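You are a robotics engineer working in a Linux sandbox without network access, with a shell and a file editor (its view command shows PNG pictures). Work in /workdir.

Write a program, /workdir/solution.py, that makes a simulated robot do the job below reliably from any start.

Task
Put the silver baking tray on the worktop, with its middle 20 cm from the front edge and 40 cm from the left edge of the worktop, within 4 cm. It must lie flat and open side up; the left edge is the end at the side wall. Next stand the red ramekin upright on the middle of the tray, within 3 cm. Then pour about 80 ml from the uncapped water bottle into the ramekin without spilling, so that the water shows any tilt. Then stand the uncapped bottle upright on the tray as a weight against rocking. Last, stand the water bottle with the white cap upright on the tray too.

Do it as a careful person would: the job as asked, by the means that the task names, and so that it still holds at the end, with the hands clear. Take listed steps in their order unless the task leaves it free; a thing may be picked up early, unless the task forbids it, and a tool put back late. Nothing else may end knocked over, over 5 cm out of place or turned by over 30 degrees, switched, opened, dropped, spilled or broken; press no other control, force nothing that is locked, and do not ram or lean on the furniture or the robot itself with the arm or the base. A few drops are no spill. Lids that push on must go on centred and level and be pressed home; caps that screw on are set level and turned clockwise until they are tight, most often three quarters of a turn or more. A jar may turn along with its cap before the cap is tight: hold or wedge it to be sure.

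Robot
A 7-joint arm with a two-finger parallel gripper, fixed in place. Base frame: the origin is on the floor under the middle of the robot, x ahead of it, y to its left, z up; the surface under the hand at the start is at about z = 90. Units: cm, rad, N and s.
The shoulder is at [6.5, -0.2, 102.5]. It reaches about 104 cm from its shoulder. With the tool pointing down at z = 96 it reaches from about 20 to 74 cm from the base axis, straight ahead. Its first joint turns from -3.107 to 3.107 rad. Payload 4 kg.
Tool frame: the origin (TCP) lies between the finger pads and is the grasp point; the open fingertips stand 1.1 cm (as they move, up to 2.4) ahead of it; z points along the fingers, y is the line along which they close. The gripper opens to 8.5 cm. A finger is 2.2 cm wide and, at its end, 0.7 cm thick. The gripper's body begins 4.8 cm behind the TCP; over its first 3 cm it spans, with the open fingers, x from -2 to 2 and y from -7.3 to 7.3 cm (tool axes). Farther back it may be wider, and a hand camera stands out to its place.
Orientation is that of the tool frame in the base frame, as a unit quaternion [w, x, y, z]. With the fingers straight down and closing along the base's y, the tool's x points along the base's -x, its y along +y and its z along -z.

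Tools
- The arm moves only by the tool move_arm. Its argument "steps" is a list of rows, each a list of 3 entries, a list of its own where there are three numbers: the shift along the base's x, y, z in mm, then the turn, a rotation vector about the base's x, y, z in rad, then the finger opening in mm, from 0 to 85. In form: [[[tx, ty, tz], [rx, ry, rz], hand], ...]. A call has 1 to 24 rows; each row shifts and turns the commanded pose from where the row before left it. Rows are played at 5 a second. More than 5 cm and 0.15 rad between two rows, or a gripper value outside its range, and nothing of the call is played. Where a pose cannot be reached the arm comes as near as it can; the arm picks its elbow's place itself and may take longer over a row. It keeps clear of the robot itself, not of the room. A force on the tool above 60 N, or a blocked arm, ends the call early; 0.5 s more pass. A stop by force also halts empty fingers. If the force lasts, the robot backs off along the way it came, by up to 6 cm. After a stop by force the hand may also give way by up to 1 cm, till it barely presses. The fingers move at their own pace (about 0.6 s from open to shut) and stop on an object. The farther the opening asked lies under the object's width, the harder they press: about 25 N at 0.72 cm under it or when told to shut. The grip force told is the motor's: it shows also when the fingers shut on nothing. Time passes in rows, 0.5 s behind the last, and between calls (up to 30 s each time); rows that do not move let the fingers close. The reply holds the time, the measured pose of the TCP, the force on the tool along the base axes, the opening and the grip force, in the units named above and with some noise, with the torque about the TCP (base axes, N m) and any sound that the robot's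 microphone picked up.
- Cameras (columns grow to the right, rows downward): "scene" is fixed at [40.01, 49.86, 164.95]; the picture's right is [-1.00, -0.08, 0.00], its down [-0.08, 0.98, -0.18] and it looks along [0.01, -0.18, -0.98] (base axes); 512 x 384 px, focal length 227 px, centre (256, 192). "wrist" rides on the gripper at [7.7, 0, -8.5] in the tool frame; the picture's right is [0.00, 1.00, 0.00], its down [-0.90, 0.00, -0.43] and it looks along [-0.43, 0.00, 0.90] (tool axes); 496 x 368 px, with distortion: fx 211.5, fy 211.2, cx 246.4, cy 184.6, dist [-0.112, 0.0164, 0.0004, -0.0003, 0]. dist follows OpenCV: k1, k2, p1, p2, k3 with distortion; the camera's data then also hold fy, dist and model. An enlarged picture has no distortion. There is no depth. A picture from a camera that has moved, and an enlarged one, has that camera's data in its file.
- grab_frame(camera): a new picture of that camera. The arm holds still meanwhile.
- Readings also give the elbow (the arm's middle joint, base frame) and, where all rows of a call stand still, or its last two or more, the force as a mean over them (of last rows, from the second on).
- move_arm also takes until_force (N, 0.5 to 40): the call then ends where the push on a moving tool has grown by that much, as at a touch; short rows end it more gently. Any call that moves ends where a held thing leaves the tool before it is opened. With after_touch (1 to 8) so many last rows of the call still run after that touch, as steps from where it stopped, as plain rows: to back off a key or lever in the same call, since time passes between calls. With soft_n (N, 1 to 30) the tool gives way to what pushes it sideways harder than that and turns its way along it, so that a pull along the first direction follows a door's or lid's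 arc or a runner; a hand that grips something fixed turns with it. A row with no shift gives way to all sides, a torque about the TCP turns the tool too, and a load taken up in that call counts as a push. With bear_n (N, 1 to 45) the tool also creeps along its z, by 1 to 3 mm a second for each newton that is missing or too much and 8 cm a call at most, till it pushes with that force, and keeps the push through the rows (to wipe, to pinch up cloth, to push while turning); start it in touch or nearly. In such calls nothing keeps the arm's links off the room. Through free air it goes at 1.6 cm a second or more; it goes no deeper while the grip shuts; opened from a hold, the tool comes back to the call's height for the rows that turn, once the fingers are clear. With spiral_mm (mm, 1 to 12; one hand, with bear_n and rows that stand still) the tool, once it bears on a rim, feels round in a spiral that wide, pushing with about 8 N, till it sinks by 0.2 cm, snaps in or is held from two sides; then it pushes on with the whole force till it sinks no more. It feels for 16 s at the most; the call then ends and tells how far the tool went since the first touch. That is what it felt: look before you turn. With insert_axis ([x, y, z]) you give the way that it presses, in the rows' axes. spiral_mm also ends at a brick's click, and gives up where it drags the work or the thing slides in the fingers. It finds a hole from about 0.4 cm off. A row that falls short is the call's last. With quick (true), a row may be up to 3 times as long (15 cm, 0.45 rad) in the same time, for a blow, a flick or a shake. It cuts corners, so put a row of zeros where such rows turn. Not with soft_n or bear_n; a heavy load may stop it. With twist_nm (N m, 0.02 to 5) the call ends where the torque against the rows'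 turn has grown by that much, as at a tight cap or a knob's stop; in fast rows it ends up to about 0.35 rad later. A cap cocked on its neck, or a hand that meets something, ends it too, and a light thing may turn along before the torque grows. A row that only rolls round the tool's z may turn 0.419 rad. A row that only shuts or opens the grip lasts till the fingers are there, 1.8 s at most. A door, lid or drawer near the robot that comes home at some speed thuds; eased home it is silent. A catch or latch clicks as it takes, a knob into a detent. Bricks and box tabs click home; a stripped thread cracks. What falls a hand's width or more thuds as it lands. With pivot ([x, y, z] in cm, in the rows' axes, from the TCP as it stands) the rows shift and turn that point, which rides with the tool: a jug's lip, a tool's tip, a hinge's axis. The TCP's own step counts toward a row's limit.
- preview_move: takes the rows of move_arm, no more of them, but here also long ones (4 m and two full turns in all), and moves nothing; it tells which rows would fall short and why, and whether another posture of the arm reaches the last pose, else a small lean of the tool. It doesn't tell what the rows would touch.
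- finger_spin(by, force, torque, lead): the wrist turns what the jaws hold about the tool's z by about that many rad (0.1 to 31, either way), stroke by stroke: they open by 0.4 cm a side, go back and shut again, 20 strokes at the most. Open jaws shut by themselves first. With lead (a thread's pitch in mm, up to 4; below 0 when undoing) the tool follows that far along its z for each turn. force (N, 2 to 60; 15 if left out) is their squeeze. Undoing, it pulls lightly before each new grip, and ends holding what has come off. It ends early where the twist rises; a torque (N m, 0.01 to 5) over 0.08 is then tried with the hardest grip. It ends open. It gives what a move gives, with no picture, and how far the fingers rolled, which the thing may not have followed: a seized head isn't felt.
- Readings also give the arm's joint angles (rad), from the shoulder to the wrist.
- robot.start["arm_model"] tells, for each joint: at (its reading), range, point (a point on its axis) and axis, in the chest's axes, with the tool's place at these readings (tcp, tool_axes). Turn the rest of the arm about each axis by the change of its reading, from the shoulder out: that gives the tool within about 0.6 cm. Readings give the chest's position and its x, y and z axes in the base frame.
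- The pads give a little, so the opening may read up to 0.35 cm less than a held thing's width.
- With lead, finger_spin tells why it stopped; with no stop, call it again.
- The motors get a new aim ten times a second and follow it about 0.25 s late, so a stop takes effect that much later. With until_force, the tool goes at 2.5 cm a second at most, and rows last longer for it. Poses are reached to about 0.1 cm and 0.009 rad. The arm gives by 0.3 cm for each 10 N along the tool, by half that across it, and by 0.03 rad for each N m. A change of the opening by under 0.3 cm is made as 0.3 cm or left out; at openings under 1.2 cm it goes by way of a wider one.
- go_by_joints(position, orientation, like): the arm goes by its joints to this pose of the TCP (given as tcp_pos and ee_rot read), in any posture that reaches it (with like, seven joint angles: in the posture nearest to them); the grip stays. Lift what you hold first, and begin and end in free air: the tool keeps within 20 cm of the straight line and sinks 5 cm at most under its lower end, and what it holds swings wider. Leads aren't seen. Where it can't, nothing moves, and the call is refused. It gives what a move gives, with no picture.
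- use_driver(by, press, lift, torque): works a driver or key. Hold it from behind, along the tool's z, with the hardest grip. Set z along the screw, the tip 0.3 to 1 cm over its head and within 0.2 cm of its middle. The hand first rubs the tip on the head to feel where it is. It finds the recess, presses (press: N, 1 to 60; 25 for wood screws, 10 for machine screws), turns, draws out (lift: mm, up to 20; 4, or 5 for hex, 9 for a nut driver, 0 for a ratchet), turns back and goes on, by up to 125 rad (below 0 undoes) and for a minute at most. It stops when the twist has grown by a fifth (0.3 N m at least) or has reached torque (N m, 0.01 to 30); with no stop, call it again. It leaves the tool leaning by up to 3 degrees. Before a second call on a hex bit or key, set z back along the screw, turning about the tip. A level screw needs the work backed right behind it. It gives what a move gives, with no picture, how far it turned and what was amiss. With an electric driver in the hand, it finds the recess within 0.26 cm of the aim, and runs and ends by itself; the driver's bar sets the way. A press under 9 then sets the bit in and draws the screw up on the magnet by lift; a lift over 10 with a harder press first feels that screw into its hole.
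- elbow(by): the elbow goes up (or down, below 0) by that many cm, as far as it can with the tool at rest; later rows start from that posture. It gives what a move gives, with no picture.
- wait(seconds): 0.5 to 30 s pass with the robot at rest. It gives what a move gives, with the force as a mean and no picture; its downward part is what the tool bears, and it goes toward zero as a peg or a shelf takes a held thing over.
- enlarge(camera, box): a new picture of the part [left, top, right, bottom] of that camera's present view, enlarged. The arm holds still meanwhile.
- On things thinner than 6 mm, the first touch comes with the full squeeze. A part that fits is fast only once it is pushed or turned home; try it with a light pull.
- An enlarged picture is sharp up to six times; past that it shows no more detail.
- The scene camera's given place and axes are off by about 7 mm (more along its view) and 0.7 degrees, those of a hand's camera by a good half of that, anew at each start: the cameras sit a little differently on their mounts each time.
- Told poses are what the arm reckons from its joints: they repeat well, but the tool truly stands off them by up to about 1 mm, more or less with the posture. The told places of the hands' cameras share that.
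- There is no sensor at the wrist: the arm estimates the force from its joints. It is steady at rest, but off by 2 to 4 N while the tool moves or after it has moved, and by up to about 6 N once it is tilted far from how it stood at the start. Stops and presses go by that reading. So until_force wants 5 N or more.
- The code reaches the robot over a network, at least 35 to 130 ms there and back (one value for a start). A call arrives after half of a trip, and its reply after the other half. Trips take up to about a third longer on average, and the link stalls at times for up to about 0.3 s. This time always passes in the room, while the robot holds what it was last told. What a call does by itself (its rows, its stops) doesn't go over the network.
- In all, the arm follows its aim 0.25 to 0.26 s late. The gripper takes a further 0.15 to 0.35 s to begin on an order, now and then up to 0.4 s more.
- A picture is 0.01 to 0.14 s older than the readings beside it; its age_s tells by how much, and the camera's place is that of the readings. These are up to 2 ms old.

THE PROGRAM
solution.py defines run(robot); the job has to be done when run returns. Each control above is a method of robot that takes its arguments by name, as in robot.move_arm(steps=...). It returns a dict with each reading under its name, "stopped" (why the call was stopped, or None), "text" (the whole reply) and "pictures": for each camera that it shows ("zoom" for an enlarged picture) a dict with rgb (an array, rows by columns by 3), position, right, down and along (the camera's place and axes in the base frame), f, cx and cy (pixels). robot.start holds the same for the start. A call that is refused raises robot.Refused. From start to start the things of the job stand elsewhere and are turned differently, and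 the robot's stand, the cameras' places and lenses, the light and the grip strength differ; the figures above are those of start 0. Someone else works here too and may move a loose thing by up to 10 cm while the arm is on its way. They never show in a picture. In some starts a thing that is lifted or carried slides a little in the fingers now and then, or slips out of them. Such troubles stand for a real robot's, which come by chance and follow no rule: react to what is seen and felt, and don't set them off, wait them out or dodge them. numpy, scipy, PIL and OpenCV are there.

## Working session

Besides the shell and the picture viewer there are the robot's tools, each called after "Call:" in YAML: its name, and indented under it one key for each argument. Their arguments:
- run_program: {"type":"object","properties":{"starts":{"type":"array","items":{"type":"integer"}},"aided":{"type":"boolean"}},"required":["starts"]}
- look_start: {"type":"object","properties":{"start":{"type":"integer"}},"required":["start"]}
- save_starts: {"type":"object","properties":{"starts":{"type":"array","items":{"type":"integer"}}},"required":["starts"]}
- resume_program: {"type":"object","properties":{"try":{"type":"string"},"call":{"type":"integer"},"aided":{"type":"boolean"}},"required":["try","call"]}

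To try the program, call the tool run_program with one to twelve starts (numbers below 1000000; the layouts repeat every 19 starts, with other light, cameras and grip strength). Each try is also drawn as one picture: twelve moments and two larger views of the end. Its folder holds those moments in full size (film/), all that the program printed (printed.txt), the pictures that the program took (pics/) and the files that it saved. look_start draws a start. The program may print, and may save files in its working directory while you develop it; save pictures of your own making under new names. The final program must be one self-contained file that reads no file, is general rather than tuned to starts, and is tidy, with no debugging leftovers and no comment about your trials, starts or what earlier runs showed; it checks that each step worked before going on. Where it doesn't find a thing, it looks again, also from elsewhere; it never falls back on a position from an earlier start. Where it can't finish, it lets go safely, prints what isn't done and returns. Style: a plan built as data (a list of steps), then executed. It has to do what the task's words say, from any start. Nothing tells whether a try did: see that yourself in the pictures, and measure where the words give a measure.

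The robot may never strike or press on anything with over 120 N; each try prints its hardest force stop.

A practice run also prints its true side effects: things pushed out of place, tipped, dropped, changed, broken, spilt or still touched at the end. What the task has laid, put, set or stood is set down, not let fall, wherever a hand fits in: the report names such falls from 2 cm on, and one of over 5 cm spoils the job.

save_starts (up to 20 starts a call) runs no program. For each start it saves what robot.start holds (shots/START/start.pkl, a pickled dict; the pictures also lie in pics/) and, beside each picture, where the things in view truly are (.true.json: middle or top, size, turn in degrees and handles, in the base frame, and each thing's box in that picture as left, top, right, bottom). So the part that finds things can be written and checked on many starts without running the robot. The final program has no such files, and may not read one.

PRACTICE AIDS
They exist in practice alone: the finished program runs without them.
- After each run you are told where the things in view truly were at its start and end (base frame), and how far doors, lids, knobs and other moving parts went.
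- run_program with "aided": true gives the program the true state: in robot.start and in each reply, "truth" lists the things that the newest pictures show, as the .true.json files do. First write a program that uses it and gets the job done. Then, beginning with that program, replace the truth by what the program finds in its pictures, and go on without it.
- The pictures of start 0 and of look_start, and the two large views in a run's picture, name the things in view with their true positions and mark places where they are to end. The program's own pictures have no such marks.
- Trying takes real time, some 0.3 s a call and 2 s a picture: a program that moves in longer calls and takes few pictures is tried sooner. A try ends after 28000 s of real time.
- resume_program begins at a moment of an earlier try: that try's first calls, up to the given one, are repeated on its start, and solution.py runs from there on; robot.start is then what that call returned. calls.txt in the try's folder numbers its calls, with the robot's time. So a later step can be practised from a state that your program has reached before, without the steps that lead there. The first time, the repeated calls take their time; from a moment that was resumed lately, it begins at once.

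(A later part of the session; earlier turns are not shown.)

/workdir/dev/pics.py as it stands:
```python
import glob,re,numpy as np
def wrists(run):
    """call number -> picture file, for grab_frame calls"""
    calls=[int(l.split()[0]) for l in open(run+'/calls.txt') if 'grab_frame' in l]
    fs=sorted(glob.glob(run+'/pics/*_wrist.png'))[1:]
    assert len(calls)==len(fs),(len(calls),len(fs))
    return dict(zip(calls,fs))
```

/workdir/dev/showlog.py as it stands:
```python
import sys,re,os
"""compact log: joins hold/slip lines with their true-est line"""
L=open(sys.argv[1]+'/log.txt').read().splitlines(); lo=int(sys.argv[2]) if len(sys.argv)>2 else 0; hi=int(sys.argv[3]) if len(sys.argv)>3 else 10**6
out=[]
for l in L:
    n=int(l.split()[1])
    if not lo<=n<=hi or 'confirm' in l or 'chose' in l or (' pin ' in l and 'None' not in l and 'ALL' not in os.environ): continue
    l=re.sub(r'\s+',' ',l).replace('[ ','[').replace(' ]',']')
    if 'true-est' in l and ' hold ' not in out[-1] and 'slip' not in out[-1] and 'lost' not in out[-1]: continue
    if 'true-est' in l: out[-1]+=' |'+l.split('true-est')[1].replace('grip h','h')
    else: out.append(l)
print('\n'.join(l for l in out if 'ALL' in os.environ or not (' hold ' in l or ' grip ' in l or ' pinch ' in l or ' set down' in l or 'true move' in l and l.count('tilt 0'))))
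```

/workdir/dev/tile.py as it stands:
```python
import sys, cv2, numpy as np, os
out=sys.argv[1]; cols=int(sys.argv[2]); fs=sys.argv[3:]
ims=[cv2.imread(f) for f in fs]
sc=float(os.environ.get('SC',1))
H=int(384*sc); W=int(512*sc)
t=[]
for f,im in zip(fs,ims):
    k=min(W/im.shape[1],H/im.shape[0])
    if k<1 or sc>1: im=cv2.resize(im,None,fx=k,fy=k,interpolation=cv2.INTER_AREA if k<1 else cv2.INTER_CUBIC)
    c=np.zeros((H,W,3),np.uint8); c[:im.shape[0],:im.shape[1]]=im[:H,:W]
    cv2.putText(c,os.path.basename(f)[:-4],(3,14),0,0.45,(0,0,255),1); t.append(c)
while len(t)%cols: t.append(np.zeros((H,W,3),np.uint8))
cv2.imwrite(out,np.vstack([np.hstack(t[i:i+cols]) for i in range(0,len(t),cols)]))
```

View /tmp/a.png

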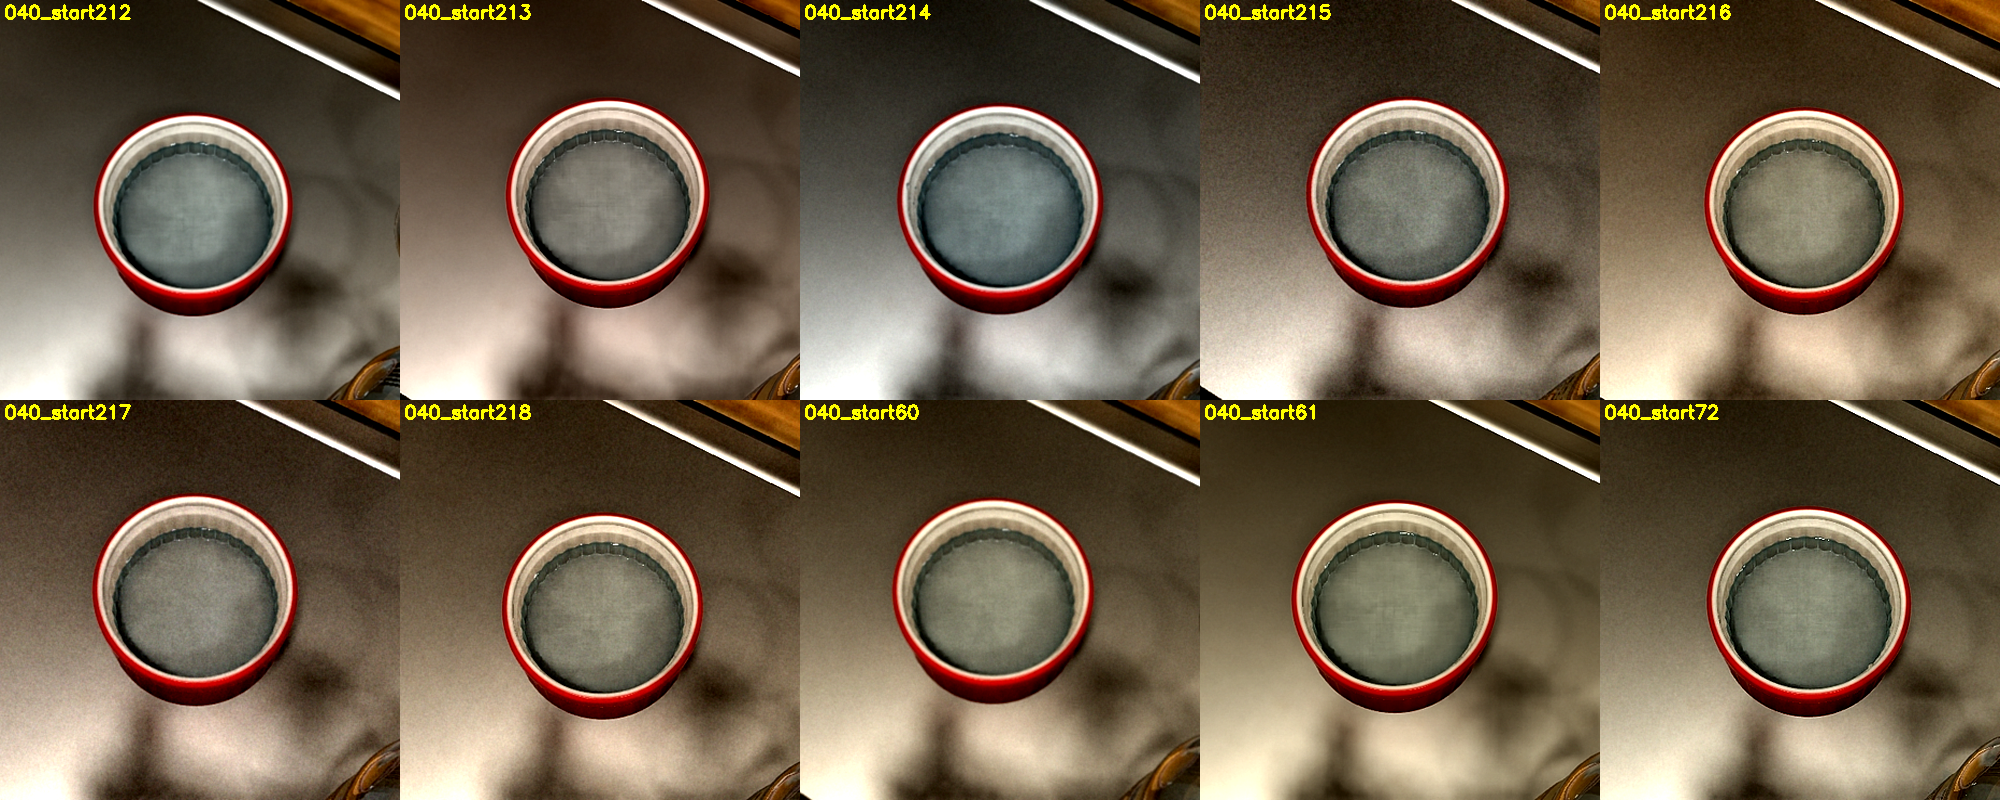

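```bash
cd /workdir && sed -n 255,406p dev/p2_find.py; cat dev/show.py; ALL=1 python3 dev/showlog.py runs/040_start214 168 204
```

```text
        on_top, on_shoulder = (view.sample(blue, points) for points in (top, shoulder_of(view, foot)))
        lifts.append(np.percentile(on_top, 65) - np.percentile(on_shoulder, 35))
    cap_whiteness.dbg = np.array(lifts)  #DEV
    return min((lift for lift in lifts if np.isfinite(lift)), default=np.nan)


def bottle_edges(capped):
    """The curves that show on a bottle from close by, as arrays indexed [curve, point].

    They hold: height, radius, the wall's slope, the side (for outlines), the angle from the camera (for hoops),
    the sign of the step in paleness (0 if it has none) and the weight.
    """
    def outline(low, high, radius=None, sign=0):
        heights = np.linspace(low, high, 12)
        radii = np.full(12, radius) if radius else np.interp(heights, *BOTTLE_PROFILE.T)
        return [(heights, radii, np.gradient(radii, heights), side, 0, side * sign, 1) for side in (1, -1)]

    def hoop(height, radius, first, last, sign, weight=1):
        return [(height, radius, 0, 0, np.radians(np.linspace(first, last, 12)), sign, weight)]

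    body = outline(8.4, 12.6) + outline(13.0, 15.4) + outline(15.5, 17.6)
    label = [hoop(height, 3.08, -55, 55, sign, 2)[0] for height, sign in ((12.65, 1), (12.47, -1), (7.85, -1))]
    ring = hoop(17.9, 1.43, -75, 75, 1)
    cap = outline(18.35, 19.7, 1.62, 1) + hoop(18.35, 1.62, -70, 70, 1) + hoop(19.7, 1.62, 80, 280, 1)
    neck = outline(18.2, 19.3) + hoop(18.1, 1.25, -70, 70, -1) + hoop(18.1, 1.43, 80, 280, 1)
    curves = body + label + ring + (cap if capped else neck)
    return np.array([np.broadcast_arrays(*curve) for curve in curves]).swapaxes(0, 1)


def displace(foot, axis, slips):
    """A bottle's foot and axis after slips, all in the tool frame.

    A slip is its shoulder's shift along the axis, toward the wrist and along the closing, then its lean and roll.
    """
    back = np.cross(CLOSING, axis)
    axes = turn(np.radians(slips[..., 3:] @ np.array([CLOSING, back]))) @ axis
    return foot + 14 * (axis - axes) + slips[..., :3] @ np.array([axis, back, CLOSING]), axes


class BottleSight:
    """Fits a bottle before or between the fingers to the edges in a view. Places are in the tool frame."""
    STEPS = np.array([0.05, 0.05, 0.05, 1.0, 0.5])      # a just visible change of each entry of a slip

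    def __init__(self, view, tool, capped):
        self.view, self.tool, self.edges = view, tool, bottle_edges(capped)
        channels = np.dstack([view.light, 2.5 * np.where(view.light > 3.3, view.red + view.yellow, 0)])
        self.sharp, self.soft = (self.gradients(channels, blur) for blur in (1.0, 1.7))

    @staticmethod
    def gradients(channels, blur):
        """Slopes to the right and downward, scaled by the contrast nearby."""
        slopes = np.dstack([ndimage.gaussian_filter(channels, (blur, blur, 0), order)
                            for order in ((0, 1, 0), (1, 0, 0))])
        contrast = np.sqrt(cv2.GaussianBlur((slopes ** 2).sum(-1), (0, 0), 12) + 0.02 ** 2)
        return (slopes / contrast[..., None]).astype(np.float32)

    def match(self, gradients, feet, axes):
        heights, radii, slopes, sides, angles, signs, weights = self.edges[..., None]
        feet, axes = feet.reshape(-1, 1, 1, 3), axes.reshape(-1, 1, 1, 3)
        eye = self.tool.to_local(self.view.position) - feet
        rise = (eye * axes).sum(-1, keepdims=True)
        distance = length(eye - rise * axes)[..., None]
        toward = (eye - rise * axes) / distance
        angles = angles + sides * np.arccos(np.clip((radii - slopes * (heights - rise)) / distance, -1, 1))
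        points = feet + heights * axes + radii * (np.cos(angles) * toward + np.sin(angles) * np.cross(axes, toward))
        pixels = self.view.project(self.tool.to_room(points)).astype(np.float32)
        run = np.gradient(pixels, axis=2)
        run /= length(run)[..., None] + 1e-6
        seen = cv2.remap(gradients, pixels.reshape(len(feet), -1, 2), None, cv2.INTER_LINEAR, borderValue=[np.nan] * 4)
        seen = seen.reshape(*pixels.shape[:-1], 4)
        across = seen[..., :2] * run[..., 1:] - seen[..., 2:] * run[..., :1]
        across = (across[:, :, :-2] + across[:, :, 1:-1] + across[:, :, 2:]) / 3
        signs, weights = signs[:, 0], weights[:, 0]
        strength = np.tanh(np.where(signs, signs * (across @ [0.7, -0.7]), length(across)))
        return (weights * np.nan_to_num(strength, nan=0.3)).mean((1, 2)) / weights.mean()

    def refine(self, foot, axis, guess, free):
        """The best slip near the guess, varied in its free entries only, and how well it fits."""
        def filled(values):
            slip = np.zeros(5)
            slip[free] = values
            return slip

        values, quality = climb(lambda values: self.match(self.sharp, *displace(foot, axis, filled(values)))[0],
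                                guess[free], self.STEPS[free])
        self.dbg = quality  #DEV
        return filled(values), quality

    def search(self, foot, axis, guesses, free):
        """Refine the most promising guesses; returns the best slip and how well it fits."""
        scores = np.concatenate([self.match(self.soft, *displace(foot, axis, part))
                                 for part in np.array_split(guesses, len(guesses) // 2000 + 1)])
        fits = []
        for _ in range(8):
            guess = guesses[scores.argmax()]
            scores[(np.abs(guesses - guess) < 4 * self.STEPS).all(1)] = -1
            fits.append(self.refine(foot, axis, guess, free))
        self.dbg = max(fit[1] for fit in fits)  #DEV
        return max(fits, key=lambda fit: fit[1])

    def place(self, foot, axis):
        """Just where a bottle shows that stands about here, as foot and axis; or None."""
        guesses = np.pad(combinations_of((0.7, 0.1), (1.0, 0.1), (0.5, 0.1)), [(0, 0), (0, 2)])
        slip, quality = self.search(foot, axis, guesses, [0, 1, 2, 3, 4])
        return displace(foot, axis, slip) if quality > 0.52 else None

    def slip(self, foot, axis, last_slip):
        """How the bottle has slid and turned between the fingers since it showed here, or None."""
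        free = [0, 1, 3]
        slip, quality = self.refine(foot, axis, last_slip, free)
        if quality < 0.6:
            guesses = combinations_of((3.0, 0.12), (2.0, 0.1), (0, 1), (20.0, 2.5), (0, 1)) - [2.64, 0, 0, 0, 0]
            between_pads = np.abs(np.cross(*displace(foot, axis, guesses)) @ CLOSING) < 2.4
            found = self.search(foot, axis, guesses[between_pads], free)
            slip, quality = max((slip, quality), found, key=lambda fit: fit[1])
        self.dbg = quality  #DEV
        return slip if quality > 0.45 else None


def ramekin_water(view, foot):
    """The ml in the ramekin, from the waterline on its wall at both sides of the pouring bottle; or None."""
    sides = np.arange(50.0, 120.0, 1.5)
    arc = heading(azimuth_of(np.cross(UP, view.axes[:, 0])) + np.r_[sides, -sides])
    red = redness(view)

    def rim_match(feet):
        middles = feet[..., None, :] + UP * RAMEKIN_HEIGHT
        on, within, beyond = (view.sample(red, middles + (RAMEKIN_RADIUS + out) * arc) for out in (-0.1, -0.45, 0.3))
        return np.nan_to_num(seen_mean(on - np.maximum(within, beyond)))

    guesses = grid(foot, 0.6, 0.1).reshape(-1, 3)
    foot, quality = climb(rim_match, guesses[rim_match(guesses).argmax()], [0.05] * 3)
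    heights = np.arange(0.6, 4.0, 0.02)
    warmth = view.sample(2 * view.red + view.yellow, foot + heights[:, None, None] * UP + RAMEKIN_BORE * arc)
    steps = seen_mean(np.clip(ndimage.gaussian_filter1d(warmth, 6, axis=0, order=1) * 15, -0.1, 0.3), least=0.2)
    best = np.nan_to_num(steps).argmax()
    ramekin_water.dbg = (quality, heights[best], steps[best], *foot)  #DEV
    return np.pi * RAMEKIN_BORE ** 2 * (heights[best] - 0.8) if quality > 0.25 and steps[best] > 0.08 else None


def water_level(view, foot, axis):
    """The water's height in a bottle that is held about upright, from the far edge of its surface."""
    heights = np.arange(9.0, 17.0, 0.02)
    radii = np.interp(heights, *BOTTLE_PROFILE.T) - BOTTLE_WALL
    far_side = heading(azimuth_of(foot - view.position) + np.arange(-70.0, 71.0, 2.0))
    edges = (foot + heights[:, None] * axis)[:, None] + radii[:, None, None] * far_side
    warmer, brighter = (ndimage.gaussian_filter(np.nan_to_num(view.sample(image, edges)), (4, 1.4), order=(1, 0))
                        for image in (2 * view.red + view.yellow, view.light))
    above_label = heights[:, None] > 13.4
    steps = np.percentile(warmer + 0.6 * brighter * above_label, 30, axis=1)
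    water_level.dbg = (heights, steps)  #DEV
    return heights[steps.argmax()]
import sys,subprocess,os
sys.path.insert(0,'/workdir/dev')
from pics import wrists
# show.py cols scale run:call,call,... run:call...
fs=[]
for a in sys.argv[3:]:
    r,c=a.split(':'); W=wrists('/workdir/runs/'+r); fs+=[W[int(x)] for x in c.split(',')]
subprocess.run(['python3','/workdir/dev/tile.py','/tmp/a.png',sys.argv[1],*fs],env=dict(os.environ,SC=sys.argv[2]))
 258 169 hold 0.79 [0. 0. 0.01] | [0.04 -0.02 -0.07] tilt 0 est 0.0 h 9.1
 259 171 hold 0.77 [0. 0. 0.02] | [0.02 -0.02 -0.] tilt 0 est 0.0 h 9.1
 260 173 hold 0.76 [0. 0. -0.] | [0.02 -0.04 -0.05] tilt 0 est 0.2 h 9.1
 263 175 hold 0.79 [0. 0. 0.05] | [-0.02 -0. -0.03] tilt 45 est 44.7 h 9.1
 263 175 ramekin [-0.06 -0.18 0.] 0.69
 266 177 hold 0.75 [0. -0. 0.03] | [-0.04 -0.14 0.05] tilt 81 est 80.8 h 9.1
 266 178 aim 71 tilt 80.8 model 79 water 91 [0.8 2.78 0.18]
 267 180 hold 0.76 [0.01 0. 0.18] | [-0.03 -0.09 0.06] tilt 81 est 80.6 h 9.1
 267 181 aim 75 tilt 80.6 model 75 water 97 [0.8 2.9 0.18]
 276 186 hold 0.77 [0. 0. 0.] | [-0.05 -0.04 0.01] tilt 1 est 0.0 h 9.1
 276 186 level 11.40 312 ml 228/46
 276 186 poured: tilt 80.8 gives 79, waterline 81, bottle 88
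 276 186 stand the uncapped bottle on the tray
 277 188 hold 0.78 [0.01 0.01 0.12] | [-0.07 -0.07 -0.03] tilt 0 est 0.7 h 9.1
 279 190 hold 0.78 [0.01 0.01 0.05] | [-0.05 -0.08 -0.05] tilt 0 est 0.3 h 9.1
 283 191 set down 6 [-0.01 -0.02 0.01] [-0.5, -0.6, -2.6]
 295 196 true move water bottle [36.7 52.2 103.6] -> [36.7 52.2 100.] tilt 0 tcp [29.79 26.96 126.95]
 302 198 survey 2 tray [24.41 56.11] -45.1 [24.43 56.33] [36.93 52.47] [69.64 13.81] [0.8 0.62] 0.28
 302 198 stand the capped bottle on the tray
```

```bash
cd /workdir && ALL=1 python3 dev/showlog.py runs/040_start214 | sed -n '/ 171 /,/ 231 /p' ; python3 dev/show.py 3 1.3 040_start214:171,186,195,200,203 2>&1 | tail -3; sed -n 170,212p runs/040_start214/calls.txt | cut -c1-170
```

```text
 171 96 hold 0.77 [-0.23 0.16 0.3] | [0. -0.01 0.08] tilt 0 est 0.7 h 9.2
 171 96 level 14.62 400 ml 386/8
 174 98 ! slip 0.73 [-0.53 0.38 2.96] | [0.02 0.01 0.09] tilt 42 est 42.0 h 9.6
 174 98 ramekin [-0.06 -0.18 0.] 0.40
 178 100 hold 0.66 [-0.51 0.38 3.04] | [0.01 -0.04 0.08] tilt 75 est 74.7 h 9.5
 178 101 aim 9 tilt 74.6 model 9 water 6 [0.8 0.92 0.1]
 179 103 hold 0.67 [-0.52 0.38 3.05] | [0. -0.03 0.08] tilt 76 est 75.5 h 9.6
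 179 104 aim 18 tilt 75.6 model 16 water 15 [0.8 1.12 0.1]
 180 106 hold 0.68 [-0.52 0.38 3.] | [0. -0.03 0.04] tilt 78 est 77.2 h 9.6
 180 107 aim 27 tilt 77.2 model 30 water 21 [0.8 1.26 0.12]
 181 109 hold 0.69 [-0.51 0.38 3.04] | [-0.02 -0.09 0.04] tilt 78 est 77.6 h 9.5
 181 110 aim 36 tilt 77.5 model 34 water 39 [0.8 1.64 0.12]
 182 112 hold 0.69 [-0.51 0.38 3.05] | [-0.02 -0.09 0.08] tilt 79 est 78.4 h 9.5
 182 113 aim 45 tilt 78.4 model 44 water 48 [0.79 1.84 0.18]
 183 115 hold 0.69 [-0.51 0.38 3.06] | [-0.06 -0.02 0.06] tilt 80 est 79.2 h 9.5
 183 116 aim 54 tilt 79.1 model 53 water 59 [0.8 2.08 0.19]
 184 118 hold 0.69 [-0.51 0.38 3.03] | [-0.04 -0.04 0.05] tilt 80 est 79.7 h 9.5
 184 119 aim 61 tilt 79.7 model 61 water 69 [0.8 2.3 0.19]
 185 121 hold 0.69 [-0.52 0.38 2.97] | [-0.03 -0. 0.07] tilt 81 est 80.1 h 9.6
 185 122 aim 65 tilt 80.1 model 67 water 74 [0.79 2.4 0.2]
 186 124 hold 0.68 [-0.51 0.38 3.11] | [-0.06 -0.12 0.03] tilt 81 est 80.0 h 9.5
 186 125 aim 69 tilt 79.9 model 65 water 83 [0.8 2.6 0.18]
 195 130 ! slip 0.47 [-1.06 1.82 14.28] | [0.03 -0.32 0.08] tilt 15 est 11.1 h 9.9
 195 130 level 16.84 439 ml 92/82
 195 130 poured: tilt 80.1 gives 67, waterline 83, bottle -39
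 195 130 trouble: the bottle has slid too far to pour from it
 198 132 hold 0.45 [-1.06 1.83 14.61] | [-0.05 -0.33 0.04] tilt 4 est 1.1 h 9.9
 200 134 ! lost 0.42 | [0.01 -0.38 0.1] tilt 3 est 0.6 h 9.9
 203 136 ! lost 0.41 | [-0.08 -0.33 0.03] tilt 3 est 0.5 h 9.9
 211 138 set down 6 [0.04 0.05 0.11] [-0.4, 0.3, -5.8]
 224 143 true move water bottle [32.8 41.2 105.6] -> [30.2 43.7 100.] tilt 0 tcp [29.76 26.98 127.01]
 231 145 survey 2 tray [24.44 56.07] -45.3 [24.49 56.24] [30.48 44.13] [69.63 13.81] [0.8 0.62] 0.30
 259 171 hold 0.77 [0. 0. 0.02] | [0.02 -0.02 -0.] tilt 0 est 0.0 h 9.1
 260 173 hold 0.76 [0. 0. -0.] | [0.02 -0.04 -0.05] tilt 0 est 0.2 h 9.1
 263 175 hold 0.79 [0. 0. 0.05] | [-0.02 -0. -0.03] tilt 45 est 44.7 h 9.1
 263 175 ramekin [-0.06 -0.18 0.] 0.69
 266 177 hold 0.75 [0. -0. 0.03] | [-0.04 -0.14 0.05] tilt 81 est 80.8 h 9.1
 266 178 aim 71 tilt 80.8 model 79 water 91 [0.8 2.78 0.18]
 267 180 hold 0.76 [0.01 0. 0.18] | [-0.03 -0.09 0.06] tilt 81 est 80.6 h 9.1
 267 181 aim 75 tilt 80.6 model 75 water 97 [0.8 2.9 0.18]
 276 186 hold 0.77 [0. 0. 0.] | [-0.05 -0.04 0.01] tilt 1 est 0.0 h 9.1
 276 186 level 11.40 312 ml 228/46
 276 186 poured: tilt 80.8 gives 79, waterline 81, bottle 88
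 276 186 stand the uncapped bottle on the tray
 277 188 hold 0.78 [0.01 0.01 0.12] | [-0.07 -0.07 -0.03] tilt 0 est 0.7 h 9.1
 279 190 hold 0.78 [0.01 0.01 0.05] | [-0.05 -0.08 -0.05] tilt 0 est 0.3 h 9.1
 283 191 set down 6 [-0.01 -0.02 0.01] [-0.5, -0.6, -2.6]
 295 196 true move water bottle [36.7 52.2 103.6] -> [36.7 52.2 100.] tilt 0 tcp [29.79 26.96 126.95]
 302 198 survey 2 tray [24.41 56.11] -45.1 [24.43 56.33] [36.93 52.47] [69.64 13.81] [0.8 0.62] 0.28
 302 198 stand the capped bottle on the tray
 311 208 pin 0.73 [0.04 0.16 -0.01]
 312 210 pin 0.69 [-0. 0.09 -0.03]
 314 212 pin 0.68 [0.04 -0.08 -0.08]
 317 213 grip 57.0 6.07 7.6
 320 215 grip 54.3 5.95 12.9
 324 217 grip 52.9 5.93 15.0
 327 219 grip 52.1 5.93 15.0
 330 221 grip 51.3 5.83 19.9
 330 222 pin 0.68 [0.17 0.1 -0.07]
 332 224 hold 0.70 [0. 0. 0.09] | [0. 0.17 0.11] tilt 0 est 0.4 h 9.1
 334 226 hold 0.71 [-0. -0. 0.06] | [-0.03 0.17 0.05] tilt 0 est 0.0 h 9.1
 336 228 hold 0.73 [-0.01 -0. 0.14] | [0.01 0.16 0.09] tilt 0 est 0.0 h 9.1
 338 230 hold 0.73 [-0.01 -0.01 0.2] | [-0.01 0.14 0.03] tilt 0 est 0.2 h 9.1
 340 232 hold 0.70 [0. -0. 0.22] | [0.04 0.15 0.05] tilt 0 est 0.6 h 9.1
 341 234 hold 0.72 [-0.01 -0.01 -0.02] | [0.04 0.18 0.01] tilt 0 est 0.6 h 9.1
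 343 236 hold 0.70 [-0.01 -0.01 -0.01] | [0.02 0.12 0.05] tilt 0 est 0.6 h 9.1
 348 237 set down 6 [0.09 0. -0.01] [-1.4, -1.1, -5.9]
 360 242 true move water bottle [28.7 43.3 103.7] -> [28.7 43.3 100.] tilt 0 tcp [29.8 26.93 126.97]
 367 244 survey 2 tray [24.44 56.13] -45.1 [24.48 56.32] [36.93 52.51] [28.96 43.73] [0.74 0.63] 0.24
    r,c=a.split(':'); W=wrists('/workdir/runs/'+r); fs+=[W[int(x)] for x in c.split(',')]
                                                         ~^^^^^^^^
KeyError: 195
170 259.1 s move_arm
171 259.2 s grab_frame
172 260.0 s move_arm
173 260.0 s grab_frame
174 263.1 s move_arm
175 263.1 s grab_frame
176 266.2 s move_arm
177 266.2 s grab_frame
178 266.3 s enlarge
179 267.1 s move_arm
180 267.1 s grab_frame
181 267.2 s enlarge
182 269.2 s move_arm
183 270.8 s wait
184 274.1 s move_arm
185 276.2 s wait
186 276.2 s grab_frame
187 277.4 s move_arm
188 277.5 s grab_frame
189 278.7 s move_arm
190 278.7 s grab_frame
191 283.1 s move_arm
192 285.1 s move_arm
193 286.6 s move_arm
194 288.9 s move_arm
195 295.1 s go_by_joints
196 295.1 s grab_frame
197 302.4 s go_by_joints
198 302.4 s grab_frame
199 305.4 s go_by_joints
200 305.5 s grab_frame
201 307.7 s move_arm
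202 307.7 s grab_frame
203 308.9 s move_arm
204 309.0 s grab_frame
205 309.9 s move_arm
206 310.0 s grab_frame
207 311.1 s move_arm
208 311.2 s grab_frame
209 312.5 s move_arm
210 312.6 s grab_frame
211 314.1 s move_arm
212 314.1 s grab_frame
```

```bash
cd /workdir && sed -n 86,145p runs/040_start214/calls.txt | paste - - - ; python3 dev/show.py 3 1.3 040_start214:96,98,124,130,132,134 2>&1 | tail -3; cat dev/devlog.py dev/p3_arm.py
```

```text
86 161.4 s grab_frame	87 162.8 s move_arm	88 162.9 s grab_frame
89 164.3 s move_arm	90 164.3 s grab_frame	91 165.8 s move_arm
92 165.8 s grab_frame	93 167.2 s move_arm	94 167.3 s grab_frame
95 170.9 s wait	96 170.9 s grab_frame	97 173.9 s move_arm
98 174.0 s grab_frame	99 178.4 s move_arm	100 178.4 s grab_frame
101 178.6 s enlarge	102 179.3 s move_arm	103 179.4 s grab_frame
104 179.5 s enlarge	105 180.3 s move_arm	106 180.3 s grab_frame
107 180.4 s enlarge	108 181.2 s move_arm	109 181.3 s grab_frame
110 181.4 s enlarge	111 182.2 s move_arm	112 182.2 s grab_frame
113 182.3 s enlarge	114 183.1 s move_arm	115 183.2 s grab_frame
116 183.3 s enlarge	117 184.1 s move_arm	118 184.2 s grab_frame
119 184.3 s enlarge	120 185.1 s move_arm	121 185.1 s grab_frame
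122 185.2 s enlarge	123 186.0 s move_arm	124 186.0 s grab_frame
125 186.1 s enlarge	126 188.1 s move_arm	127 189.7 s wait
128 193.0 s move_arm	129 195.1 s wait	130 195.1 s grab_frame
131 197.6 s move_arm	132 197.7 s grab_frame	133 200.3 s move_arm
134 200.3 s grab_frame	135 202.6 s move_arm	136 202.7 s grab_frame
137 205.5 s move_arm	138 211.2 s move_arm	139 213.1 s move_arm
140 214.8 s move_arm	141 217.2 s move_arm	142 223.7 s go_by_joints
143 223.7 s grab_frame	144 230.9 s go_by_joints	145 231.0 s grab_frame
import numpy as np
np.set_printoptions(precision=2,suppress=True,linewidth=200)
_S={}
def LOG(*a):
    s=' '.join(str(x) for x in a); sp=_S.get('spy')
    open('log.txt','a').write('%5.0f %3d %s\n'%(sp.t if sp else 0,sp.n if sp else 0,s))
    if s.startswith(('!','poured')): print(s[:110])
class SPY:
    """practice only: logs what the truth aid says about things that moved"""
    def __init__(self,robot):
        self._r=robot; self.t=0; self.n=0; self.truth=None; self.known=[]; self.gripping=False; _S['spy']=self; self.last=robot.start; self.see(robot.start,True)
    def __getattr__(self,k):
        f=getattr(self._r,k)
        if k in('start','Refused') or not callable(f): return f
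        def g(**kw):
            r=f(**kw); self.n+=1; self.t=r.get('t',self.t)
            if 'tcp_pos' in r: self.last=r
            if r.get('stopped') and 'as was asked' not in r['stopped']: LOG('! stopped',k,r['stopped'])
            if k=='grab_frame': self.see(r); self.pic=r['pictures'].get('wrist')
            return r
        return g
    def see(self,r,first=False):
        if not r.get('truth'): return
        self.truth=r['truth']; tcp=np.array(self.last['tcp_pos'])
        for t in r['truth']:
            if 'centre' not in t: continue
            c=np.array(t['centre']); same=[k for k in self.known if k[0]==t['name']]
            k=min(same,key=lambda k:np.linalg.norm(k[1]-c),default=None)
            d=99 if k is None else np.linalg.norm(k[1]-c)
            if k is None or (t['name'] in('water bottle','bottle cap') and len(same)<2 and d>6): self.known.append([t['name'],c]); continue
            if d>.5:
                held=self.last['grasp_force']>3 and np.linalg.norm(c-tcp)<14
                if not held and t['name']!='bottle cap': LOG('  true move',t['name'],k[1],'->',c,'tilt',t.get('tilt'),'tcp',tcp)
                k[1]=c
def HELD(job,sight,first=False):
    sp=_S['spy']
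    if not sp.truth: return
    b=min((t for t in sp.truth if t['name']=='water bottle'),key=lambda t:np.linalg.norm(np.array(t['centre'])-sight.tool.position))
    import pickle
    pickle.dump(dict(n=sp.n,first=first,pic=sp.pic,truth=b,tool=(sight.tool.position,sight.tool.axes),cam=(job.camera.error,job.camera.cast),name=job.load.name.split()[0],foot=job.load.foot,slip=job.load.slip,seen=job.load.seen),open('held.pkl','ab'))
    ld=job.load; ax=sight.tool.axes@ld.axis
    F=np.array([ld.axis,np.cross([0,1,0],ld.axis),[0,1,0]])
    LOG('      true-est',F@(sight.tool.to_local(np.array(b['centre']))-ld.foot-9.65*ld.axis),'tilt',b['tilt'],'est %.1f'%np.degrees(np.arccos(min(ax[2],1))),'grip h %.1f'%(-ld.foot@ld.axis))
def _zoom(job,cam,pic,P,half):
    import lib; return lib.zoom_at(job.robot,cam,pic,P,half)
def FINAL(job):
    if 'ramekin' in job.scene.feet and job.load is None:
        from p3_arm import Pose,tool_axes,heading,UP
        r=job.scene.feet['ramekin']; job.arm.travel(Pose(r-12*heading(75.)+UP*28,tool_axes(75,42)))
        p=job.robot.grab_frame(camera='wrist')['pictures']['wrist']; _zoom(job,'wrist',p,r+[0,0,3],9)
from p2_find import *  #DEV


# ---------------------------------------------------------------- the arm

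def subdivide(poses, step, step_rad):
    """The straight way through these poses in small steps, without the first pose."""
    way = []
    for start, end in zip(poses, poses[1:]):
        shift, twist = end.position - start.position, turn_between(start.axes, end.axes)
        count = int(np.ceil(max(length(shift) / step, length(twist) / step_rad, 1e-6)))
        way += [Pose(start.position + shift * part, turn(twist * part) @ start.axes)
                for part in np.arange(1, count + 1) / count]
    return way


def hand_spheres(opening):
    """Spheres (x, y, z, radius in the tool frame) round fingers, camera and wrist."""
    half = opening / 20
    pairs = [(0, half + 0.4, 0.3, 1.2), (0, half + 0.8, -2.0, 1.4), (0, half / 2 + 3.3, -5.5, 2.0), (8, 2.5, -9.5, 2.8)]
    middle = [(0, 0, -9, 4.3), (0, 0, -14, 4.6), (0, 0, -19, 4.8), (0, 0, -25, 5.0), (0, 0, -31, 6.5)]
    return np.vstack([pairs, np.multiply(pairs, [1, -1, 1, 1]), middle])


def gaps(poses, spheres, obstacles):
    """For each upright cylinder (foot, radius, height), its least gap to spheres that ride with the tool."""
    centres = np.array([pose.to_room(spheres[:, :3]) for pose in poses[:1] + subdivide(poses, 1.5, 0.05)])
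    return {name: (np.hypot(np.maximum(length(flat(centres - foot)) - radius, 0),
                            np.maximum(centres[..., 2] - foot[2] - height, 0)) - spheres[:, 3]).min()
            for name, (foot, radius, height) in obstacles.items()}


class Arm:
    """Moves the tool through poses, and raises Trouble where it does not get there."""

    def __init__(self, robot):
        self.robot = robot
        model, chest = robot.start["arm_model"], np.array(robot.start["chest axes"])
        origin = np.array(robot.start["chest position"])
        self.joint_zero, self.limits = np.array(model["at"]), np.array(model["range"]).T
        self.joint_points = origin + np.array(model["point"]) @ chest
        self.joint_axes = np.array(model["axis"]) @ chest
        self.joint_axes /= length(self.joint_axes)[:, None]
        self.tool_zero = Pose(origin + np.array(model["tcp"]) @ chest, (np.array(model["tool_axes"]) @ chest).T)
        self.opening = OPEN
        self.note(robot.start)

    def note(self, reply):
        self.reading = reply
        w, x, y, z = reply["ee_rot"]
        self.pose = Pose(np.array(reply["tcp_pos"], float), Rotation.from_quat([x, y, z, w]).as_matrix())

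    def call(self, control, **arguments):
        try:
            self.note(control(**arguments))
        except self.robot.Refused as refusal:
            raise Trouble(f"the robot refused a move: {refusal}") from refusal

    def forward(self, joints):
        """The tool's pose at these joint angles, and the joints' points and axes."""
        rotation, shift, points, axes = np.eye(3), np.zeros(3), [], []
        turns = turn(self.joint_axes * (joints - self.joint_zero)[:, None])
        for point, axis, turned in zip(self.joint_points, self.joint_axes, turns):
            points.append(rotation @ point + shift)
            axes.append(rotation @ axis)
            shift, rotation = shift + rotation @ (point - turned @ point), rotation @ turned
        tool = Pose(rotation @ self.tool_zero.position + shift, rotation @ self.tool_zero.axes)
        return tool, np.array(points), np.array(axes)

    def leeway(self, joints):
        """How far a posture is from the joints' limits (rad) or from the robot's own mast (dm)."""
        tool, points, _ = self.forward(joints)
        links = np.vstack([np.linspace(points[3], points[5], 8), np.linspace(points[5], tool.position, 8)])
        from_mast = min(length(links - MAST_HEAD).min() - 11, length(flat(links - MAST_FOOT)).min() - 8)
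        return min((joints - self.limits[0]).min(), (self.limits[1] - joints).min(), from_mast / 10)

    def posture(self, pose):
        """Joint angles with the elbow up for this pose, and their leeway."""
        wrist = pose.to_room(np.array([0, 0, -WRIST_TO_TOOL])) - self.joint_points[1]
        cosine = (wrist @ wrist - UPPER_ARM ** 2 - FOREARM ** 2) / (2 * UPPER_ARM * FOREARM)
        elbow = np.arccos(np.clip(cosine, -1, 0.92))
        shoulder = (np.arctan2(length(wrist[:2]), wrist[2])
                    - np.arctan2(FOREARM * np.sin(elbow), UPPER_ARM + FOREARM * np.cos(elbow)))
        seeds = [np.array([np.radians(azimuth_of(wrist)), shoulder, 0, elbow, roll, 1.3, spin])
                 for roll in (-1.6, -0.8, 0, 0.8, 1.6) for spin in np.arange(-2.5, 2.6, 1)]
        joints = max(seeds, key=lambda seed: np.trace(self.forward(seed)[0].axes.T @ pose.axes))
        freedom = np.diag([1, 1, 0.02, 1, 1, 1, 1])
        for _ in range(40):
            tool, points, axes = self.forward(joints)
            error = np.r_[pose.position - tool.position, 20 * turn_between(tool.axes, pose.axes)]
            if length(error) < 0.05:
                return joints, self.leeway(joints)
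            jacobian = np.vstack([np.cross(axes, tool.position - points).T, 20 * axes.T])
            step = freedom @ jacobian.T @ np.linalg.solve(jacobian @ freedom @ jacobian.T + 0.5 * np.eye(6), error)
            joints = np.clip(joints + step * min(1, 0.3 / np.abs(step).max()), *self.limits)
        return joints, -1.0

    def expect(self, pose):
        if length(pose.position - self.pose.position) > 0.8 or length(turn_between(self.pose.axes, pose.axes)) > 0.05:
            raise Trouble("the arm fell short of its aim")

    def travel(self, pose):
        """Cross free air by the joints."""
        x, y, z, w = Rotation.from_matrix(pose.axes).as_quat().tolist()
        self.call(self.robot.go_by_joints, position=pose.position.tolist(), orientation=[w, x, y, z],
                  like=self.posture(pose)[0].tolist())
        self.expect(pose)

    def play(self, poses, speed, spin, **stops):
        """Go through the poses at speed (cm/s) and spin (degrees/s); returns why it stopped, if it did."""
        way = [self.pose] + subdivide([self.pose, *poses], speed / ROWS_A_SECOND, np.radians(spin) / ROWS_A_SECOND)
        rows = [[(10 * (b.position - a.position)).tolist(), turn_between(a.axes, b.axes).tolist(), self.opening]
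                for a, b in zip(way, way[1:])]
        for first in range(0, len(rows), ROWS_A_CALL):
            self.call(self.robot.move_arm, steps=rows[first:first + ROWS_A_CALL], **stops)
            if self.reading["stopped"]:
                return self.reading["stopped"]
        return None

    def follow(self, *poses, speed=15.0, spin=30.0):
        stopped = self.play(poses, speed, spin)
        if stopped:
            raise Trouble(stopped)
        self.expect(poses[-1])

    def feel(self, pose, force):
        """Go slowly toward the pose; tells whether the tool met something on the way."""
        return self.play([pose], 1.2, 10.0, until_force=force) is not None

    def grip(self, opening):
        """Ask for this opening (mm); returns the fingers' gap (cm) and force (N)."""
        self.opening = float(opening)
        self.call(self.robot.move_arm, steps=[[[0, 0, 0], [0, 0, 0], self.opening]] * 5)
        return self.reading["finger_gap"], self.reading["grasp_force"]

    @property
    def holds_something(self):
        return self.reading["grasp_force"] > 3 and self.reading["finger_gap"] > 0.3

    def wait(self, seconds):
        self.call(self.robot.wait, seconds=seconds)
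```

View /tmp/a.png

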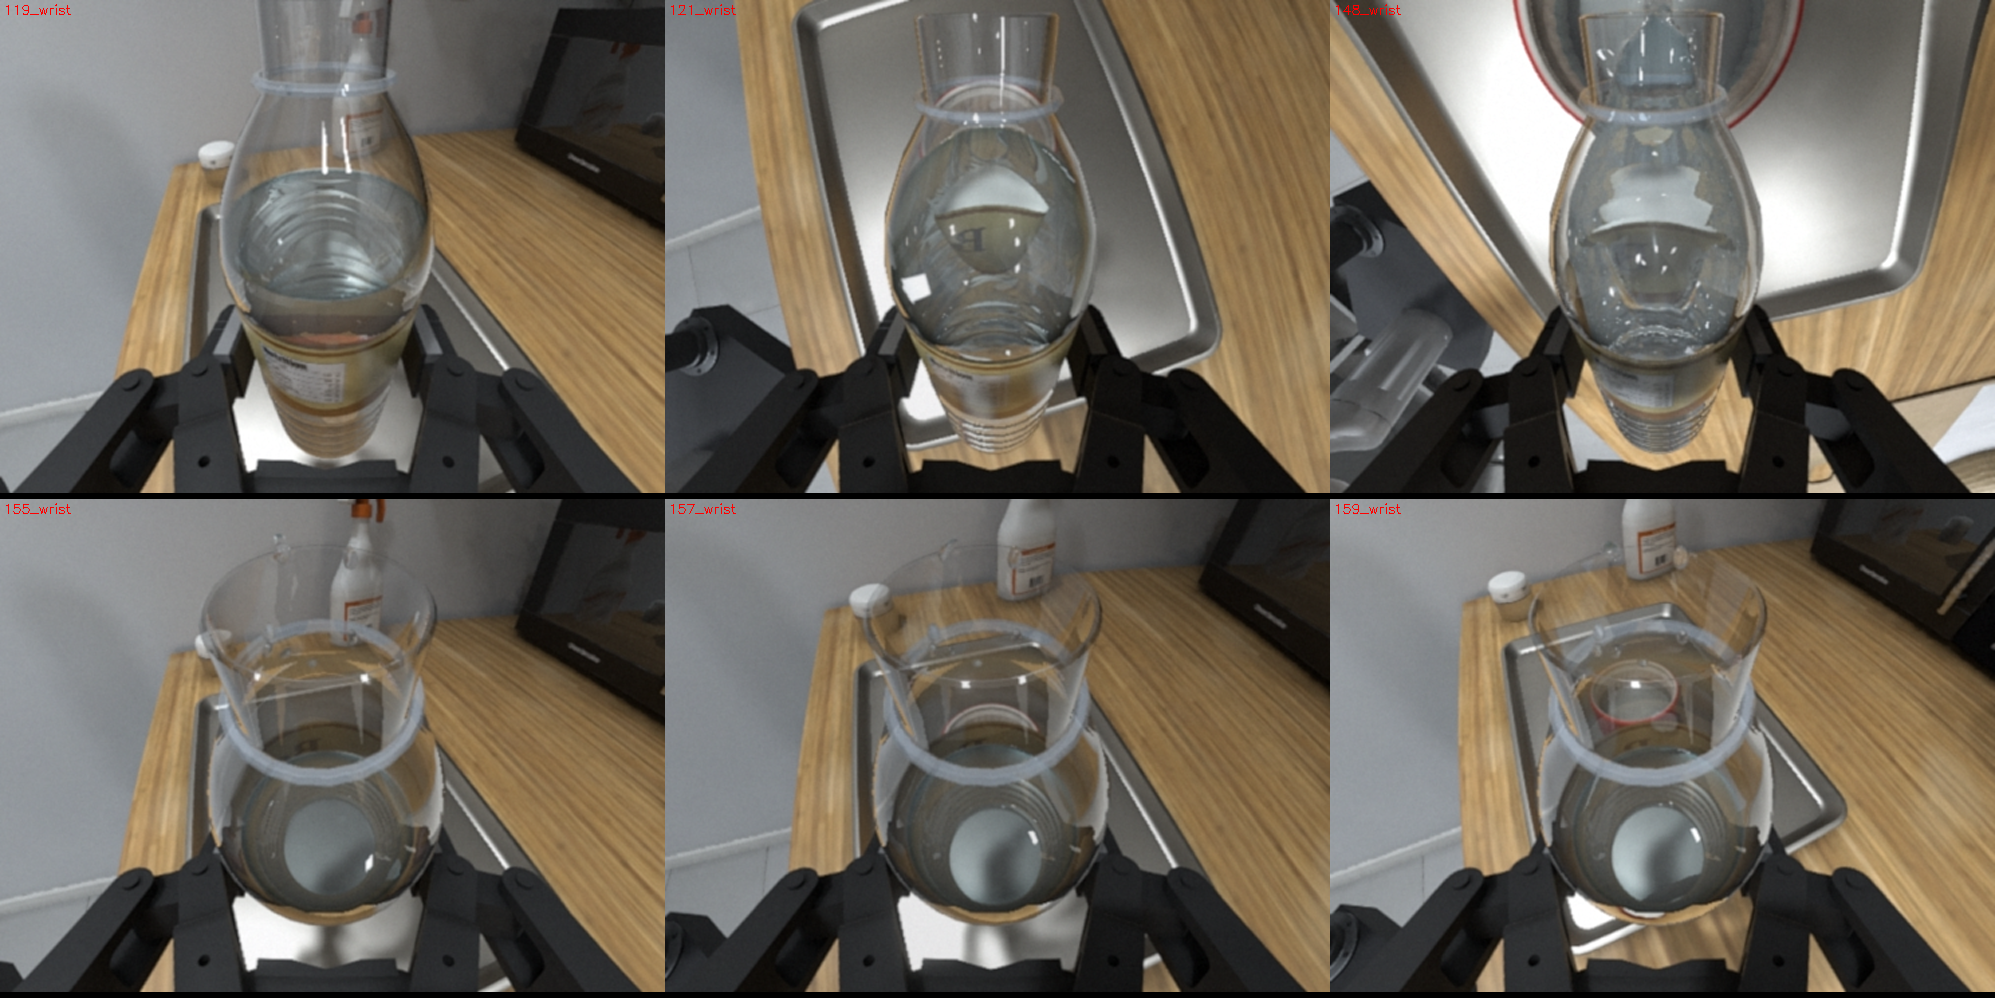

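```bash
cd /workdir; for r in runs/039_* runs/040_*; do echo -n "$(basename $r) "; grep -E "level|poured" $r/log.txt | sed -E 's/^ *[0-9]+ +[0-9]+ +//' | tr '\n' '|'; echo; done; for r in runs/039_* runs/040_*; do echo -n "$(basename $r) "; grep -E " aim " $r/log.txt | awk '{printf "%s/%s ", $8, $10}'; echo; done
```

```text
039_start200 level 14.64 401 ml 418/7|level 11.98 328 ml 149/45|poured: tilt 80.0 gives 66, waterline 76, bottle 73|
039_start201 level 14.58 399 ml 377/8|level 11.58 317 ml 146/45|poured: tilt 80.5 gives 72, waterline 81, bottle 82|
039_start202 level 14.60 400 ml 328/2|level 11.48 314 ml 240/47|poured: tilt 80.7 gives 76, waterline 81, bottle 86|
039_start203 level 14.60 400 ml 363/12|level 11.62 318 ml 216/56|poured: tilt 80.3 gives 70, waterline 82, bottle 82|
039_start204 level 14.60 400 ml 303/1|level 11.60 318 ml 210/65|poured: tilt 80.7 gives 76, waterline 82, bottle 82|
039_start205 level 14.62 400 ml 425/13|level 11.84 324 ml 194/54|poured: tilt 80.2 gives 69, waterline 77, bottle 76|
039_start206 level 14.64 401 ml 344/15|level 11.76 322 ml 228/50|poured: tilt 80.6 gives 76, waterline 76, bottle 79|
039_start207 level 14.62 400 ml 360/9|level 11.64 319 ml 238/41|poured: tilt 80.7 gives 77, waterline 78, bottle 82|
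039_start208 level 14.62 400 ml 400/6|level 11.54 316 ml 247/52|poured: tilt 81.0 gives 82, waterline 82, bottle 84|
039_start209 level 14.58 399 ml 355/4|level 11.84 324 ml 260/66|poured: tilt 80.3 gives 70, waterline 76, bottle 75|
039_start210 level 14.60 400 ml 325/6|level 11.50 315 ml 214/45|poured: tilt 80.8 gives 78, waterline 81, bottle 85|
039_start211 level 14.62 400 ml 363/10|level 11.60 318 ml 255/53|poured: tilt 80.6 gives 75, waterline 84, bottle 83|
040_start212 level 14.64 401 ml 409/7|level 11.62 318 ml 235/50|poured: tilt 80.5 gives 74, waterline 81, bottle 83|
040_start213 level 14.60 400 ml 326/3|level 11.70 320 ml 255/63|poured: tilt 80.5 gives 74, waterline 77, bottle 79|
040_start214 level 14.62 400 ml 386/8|level 16.84 439 ml 92/82|poured: tilt 80.1 gives 67, waterline 83, bottle -39|level 11.40 312 ml 228/46|poured: tilt 80.8 gives 79, waterline 81, bottle 88|
040_start215 level 14.58 399 ml 346/4|level 11.92 327 ml 231/54|poured: tilt 80.4 gives 71, waterline 77, bottle 73|
040_start216 level 14.62 400 ml 364/7|level 11.78 323 ml 220/59|poured: tilt 79.5 gives 59, waterline 79, bottle 78|
040_start217 level 14.64 401 ml 366/9|level 11.96 328 ml 233/48|poured: tilt 80.0 gives 67, waterline 76, bottle 73|
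040_start218 level 14.64 401 ml 452/18|level 11.52 315 ml 231/55|poured: tilt 80.7 gives 78, waterline 86, bottle 85|
040_start60 level 14.62 400 ml 307/9|level 11.56 317 ml 217/99|poured: tilt 79.8 gives 64, waterline 84, bottle 84|
040_start61 level 14.58 399 ml 355/3|level 11.58 317 ml 266/91|poured: tilt 81.1 gives 82, waterline 76, bottle 82|
040_start72 level 14.60 400 ml 355/4|level 11.44 313 ml 171/50|poured: tilt 80.8 gives 78, waterline 88, bottle 87|
039_start200 9/None 16/7 30/21 37/39 45/43 51/52 64/65 66/76 
039_start201 8/3 16/7 26/23 39/36 49/46 52/55 62/63 63/74 72/81 
039_start202 9/None 16/4 33/18 35/29 43/28 52/53 65/63 70/66 70/74 76/81 
039_start203 10/None 15/17 29/None 33/33 49/50 53/57 62/65 70/75 68/82 
039_start204 11/None 17/None 29/21 34/26 43/33 54/53 66/59 66/72 76/76 74/82 
039_start205 10/None 19/6 25/28 39/36 45/45 55/51 63/62 66/72 69/77 
039_start206 8/None 19/None 27/19 36/28 46/39 48/49 61/62 76/70 72/76 
039_start207 9/None 18/14 26/23 39/36 45/45 50/50 66/65 65/72 77/78 
039_start208 11/None 20/None 28/None 34/None 45/38 53/52 62/53 71/69 81/75 82/82 
039_start209 9/None 18/9 26/25 38/36 47/41 53/49 64/63 69/67 70/76 
039_start210 9/None 19/2 28/19 36/28 47/41 49/51 68/57 68/72 77/73 78/81 
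039_start211 9/None 16/None 27/26 40/32 41/36 61/46 60/63 70/68 75/74 71/84 
040_start212 10/None 18/12 27/20 36/35 43/42 52/57 61/65 66/73 74/81 
040_start213 10/None 15/4 31/21 29/38 50/33 55/53 58/60 74/68 71/77 
040_start214 9/6 16/15 30/21 34/39 44/48 53/59 61/69 67/74 65/83 79/91 75/97 
040_start215 9/None 22/11 26/27 36/None 45/41 50/51 64/65 71/77 
040_start216 2/None 18/25 28/33 37/44 38/62 59/71 57/79 
040_start217 10/None 19/None 29/30 33/32 43/42 58/53 62/64 67/76 
040_start218 10/None 19/None 29/20 33/33 43/44 58/48 63/60 64/67 77/73 78/86 
040_start60 5/None 16/11 27/29 35/37 61/53 41/60 63/73 64/84 
040_start61 9/None 18/None 29/None 33/22 42/29 63/41 59/63 66/58 82/75 79/76 
040_start72 6/None 17/15 28/28 35/35 46/44 53/51 62/64 69/74 77/76 78/88 
```

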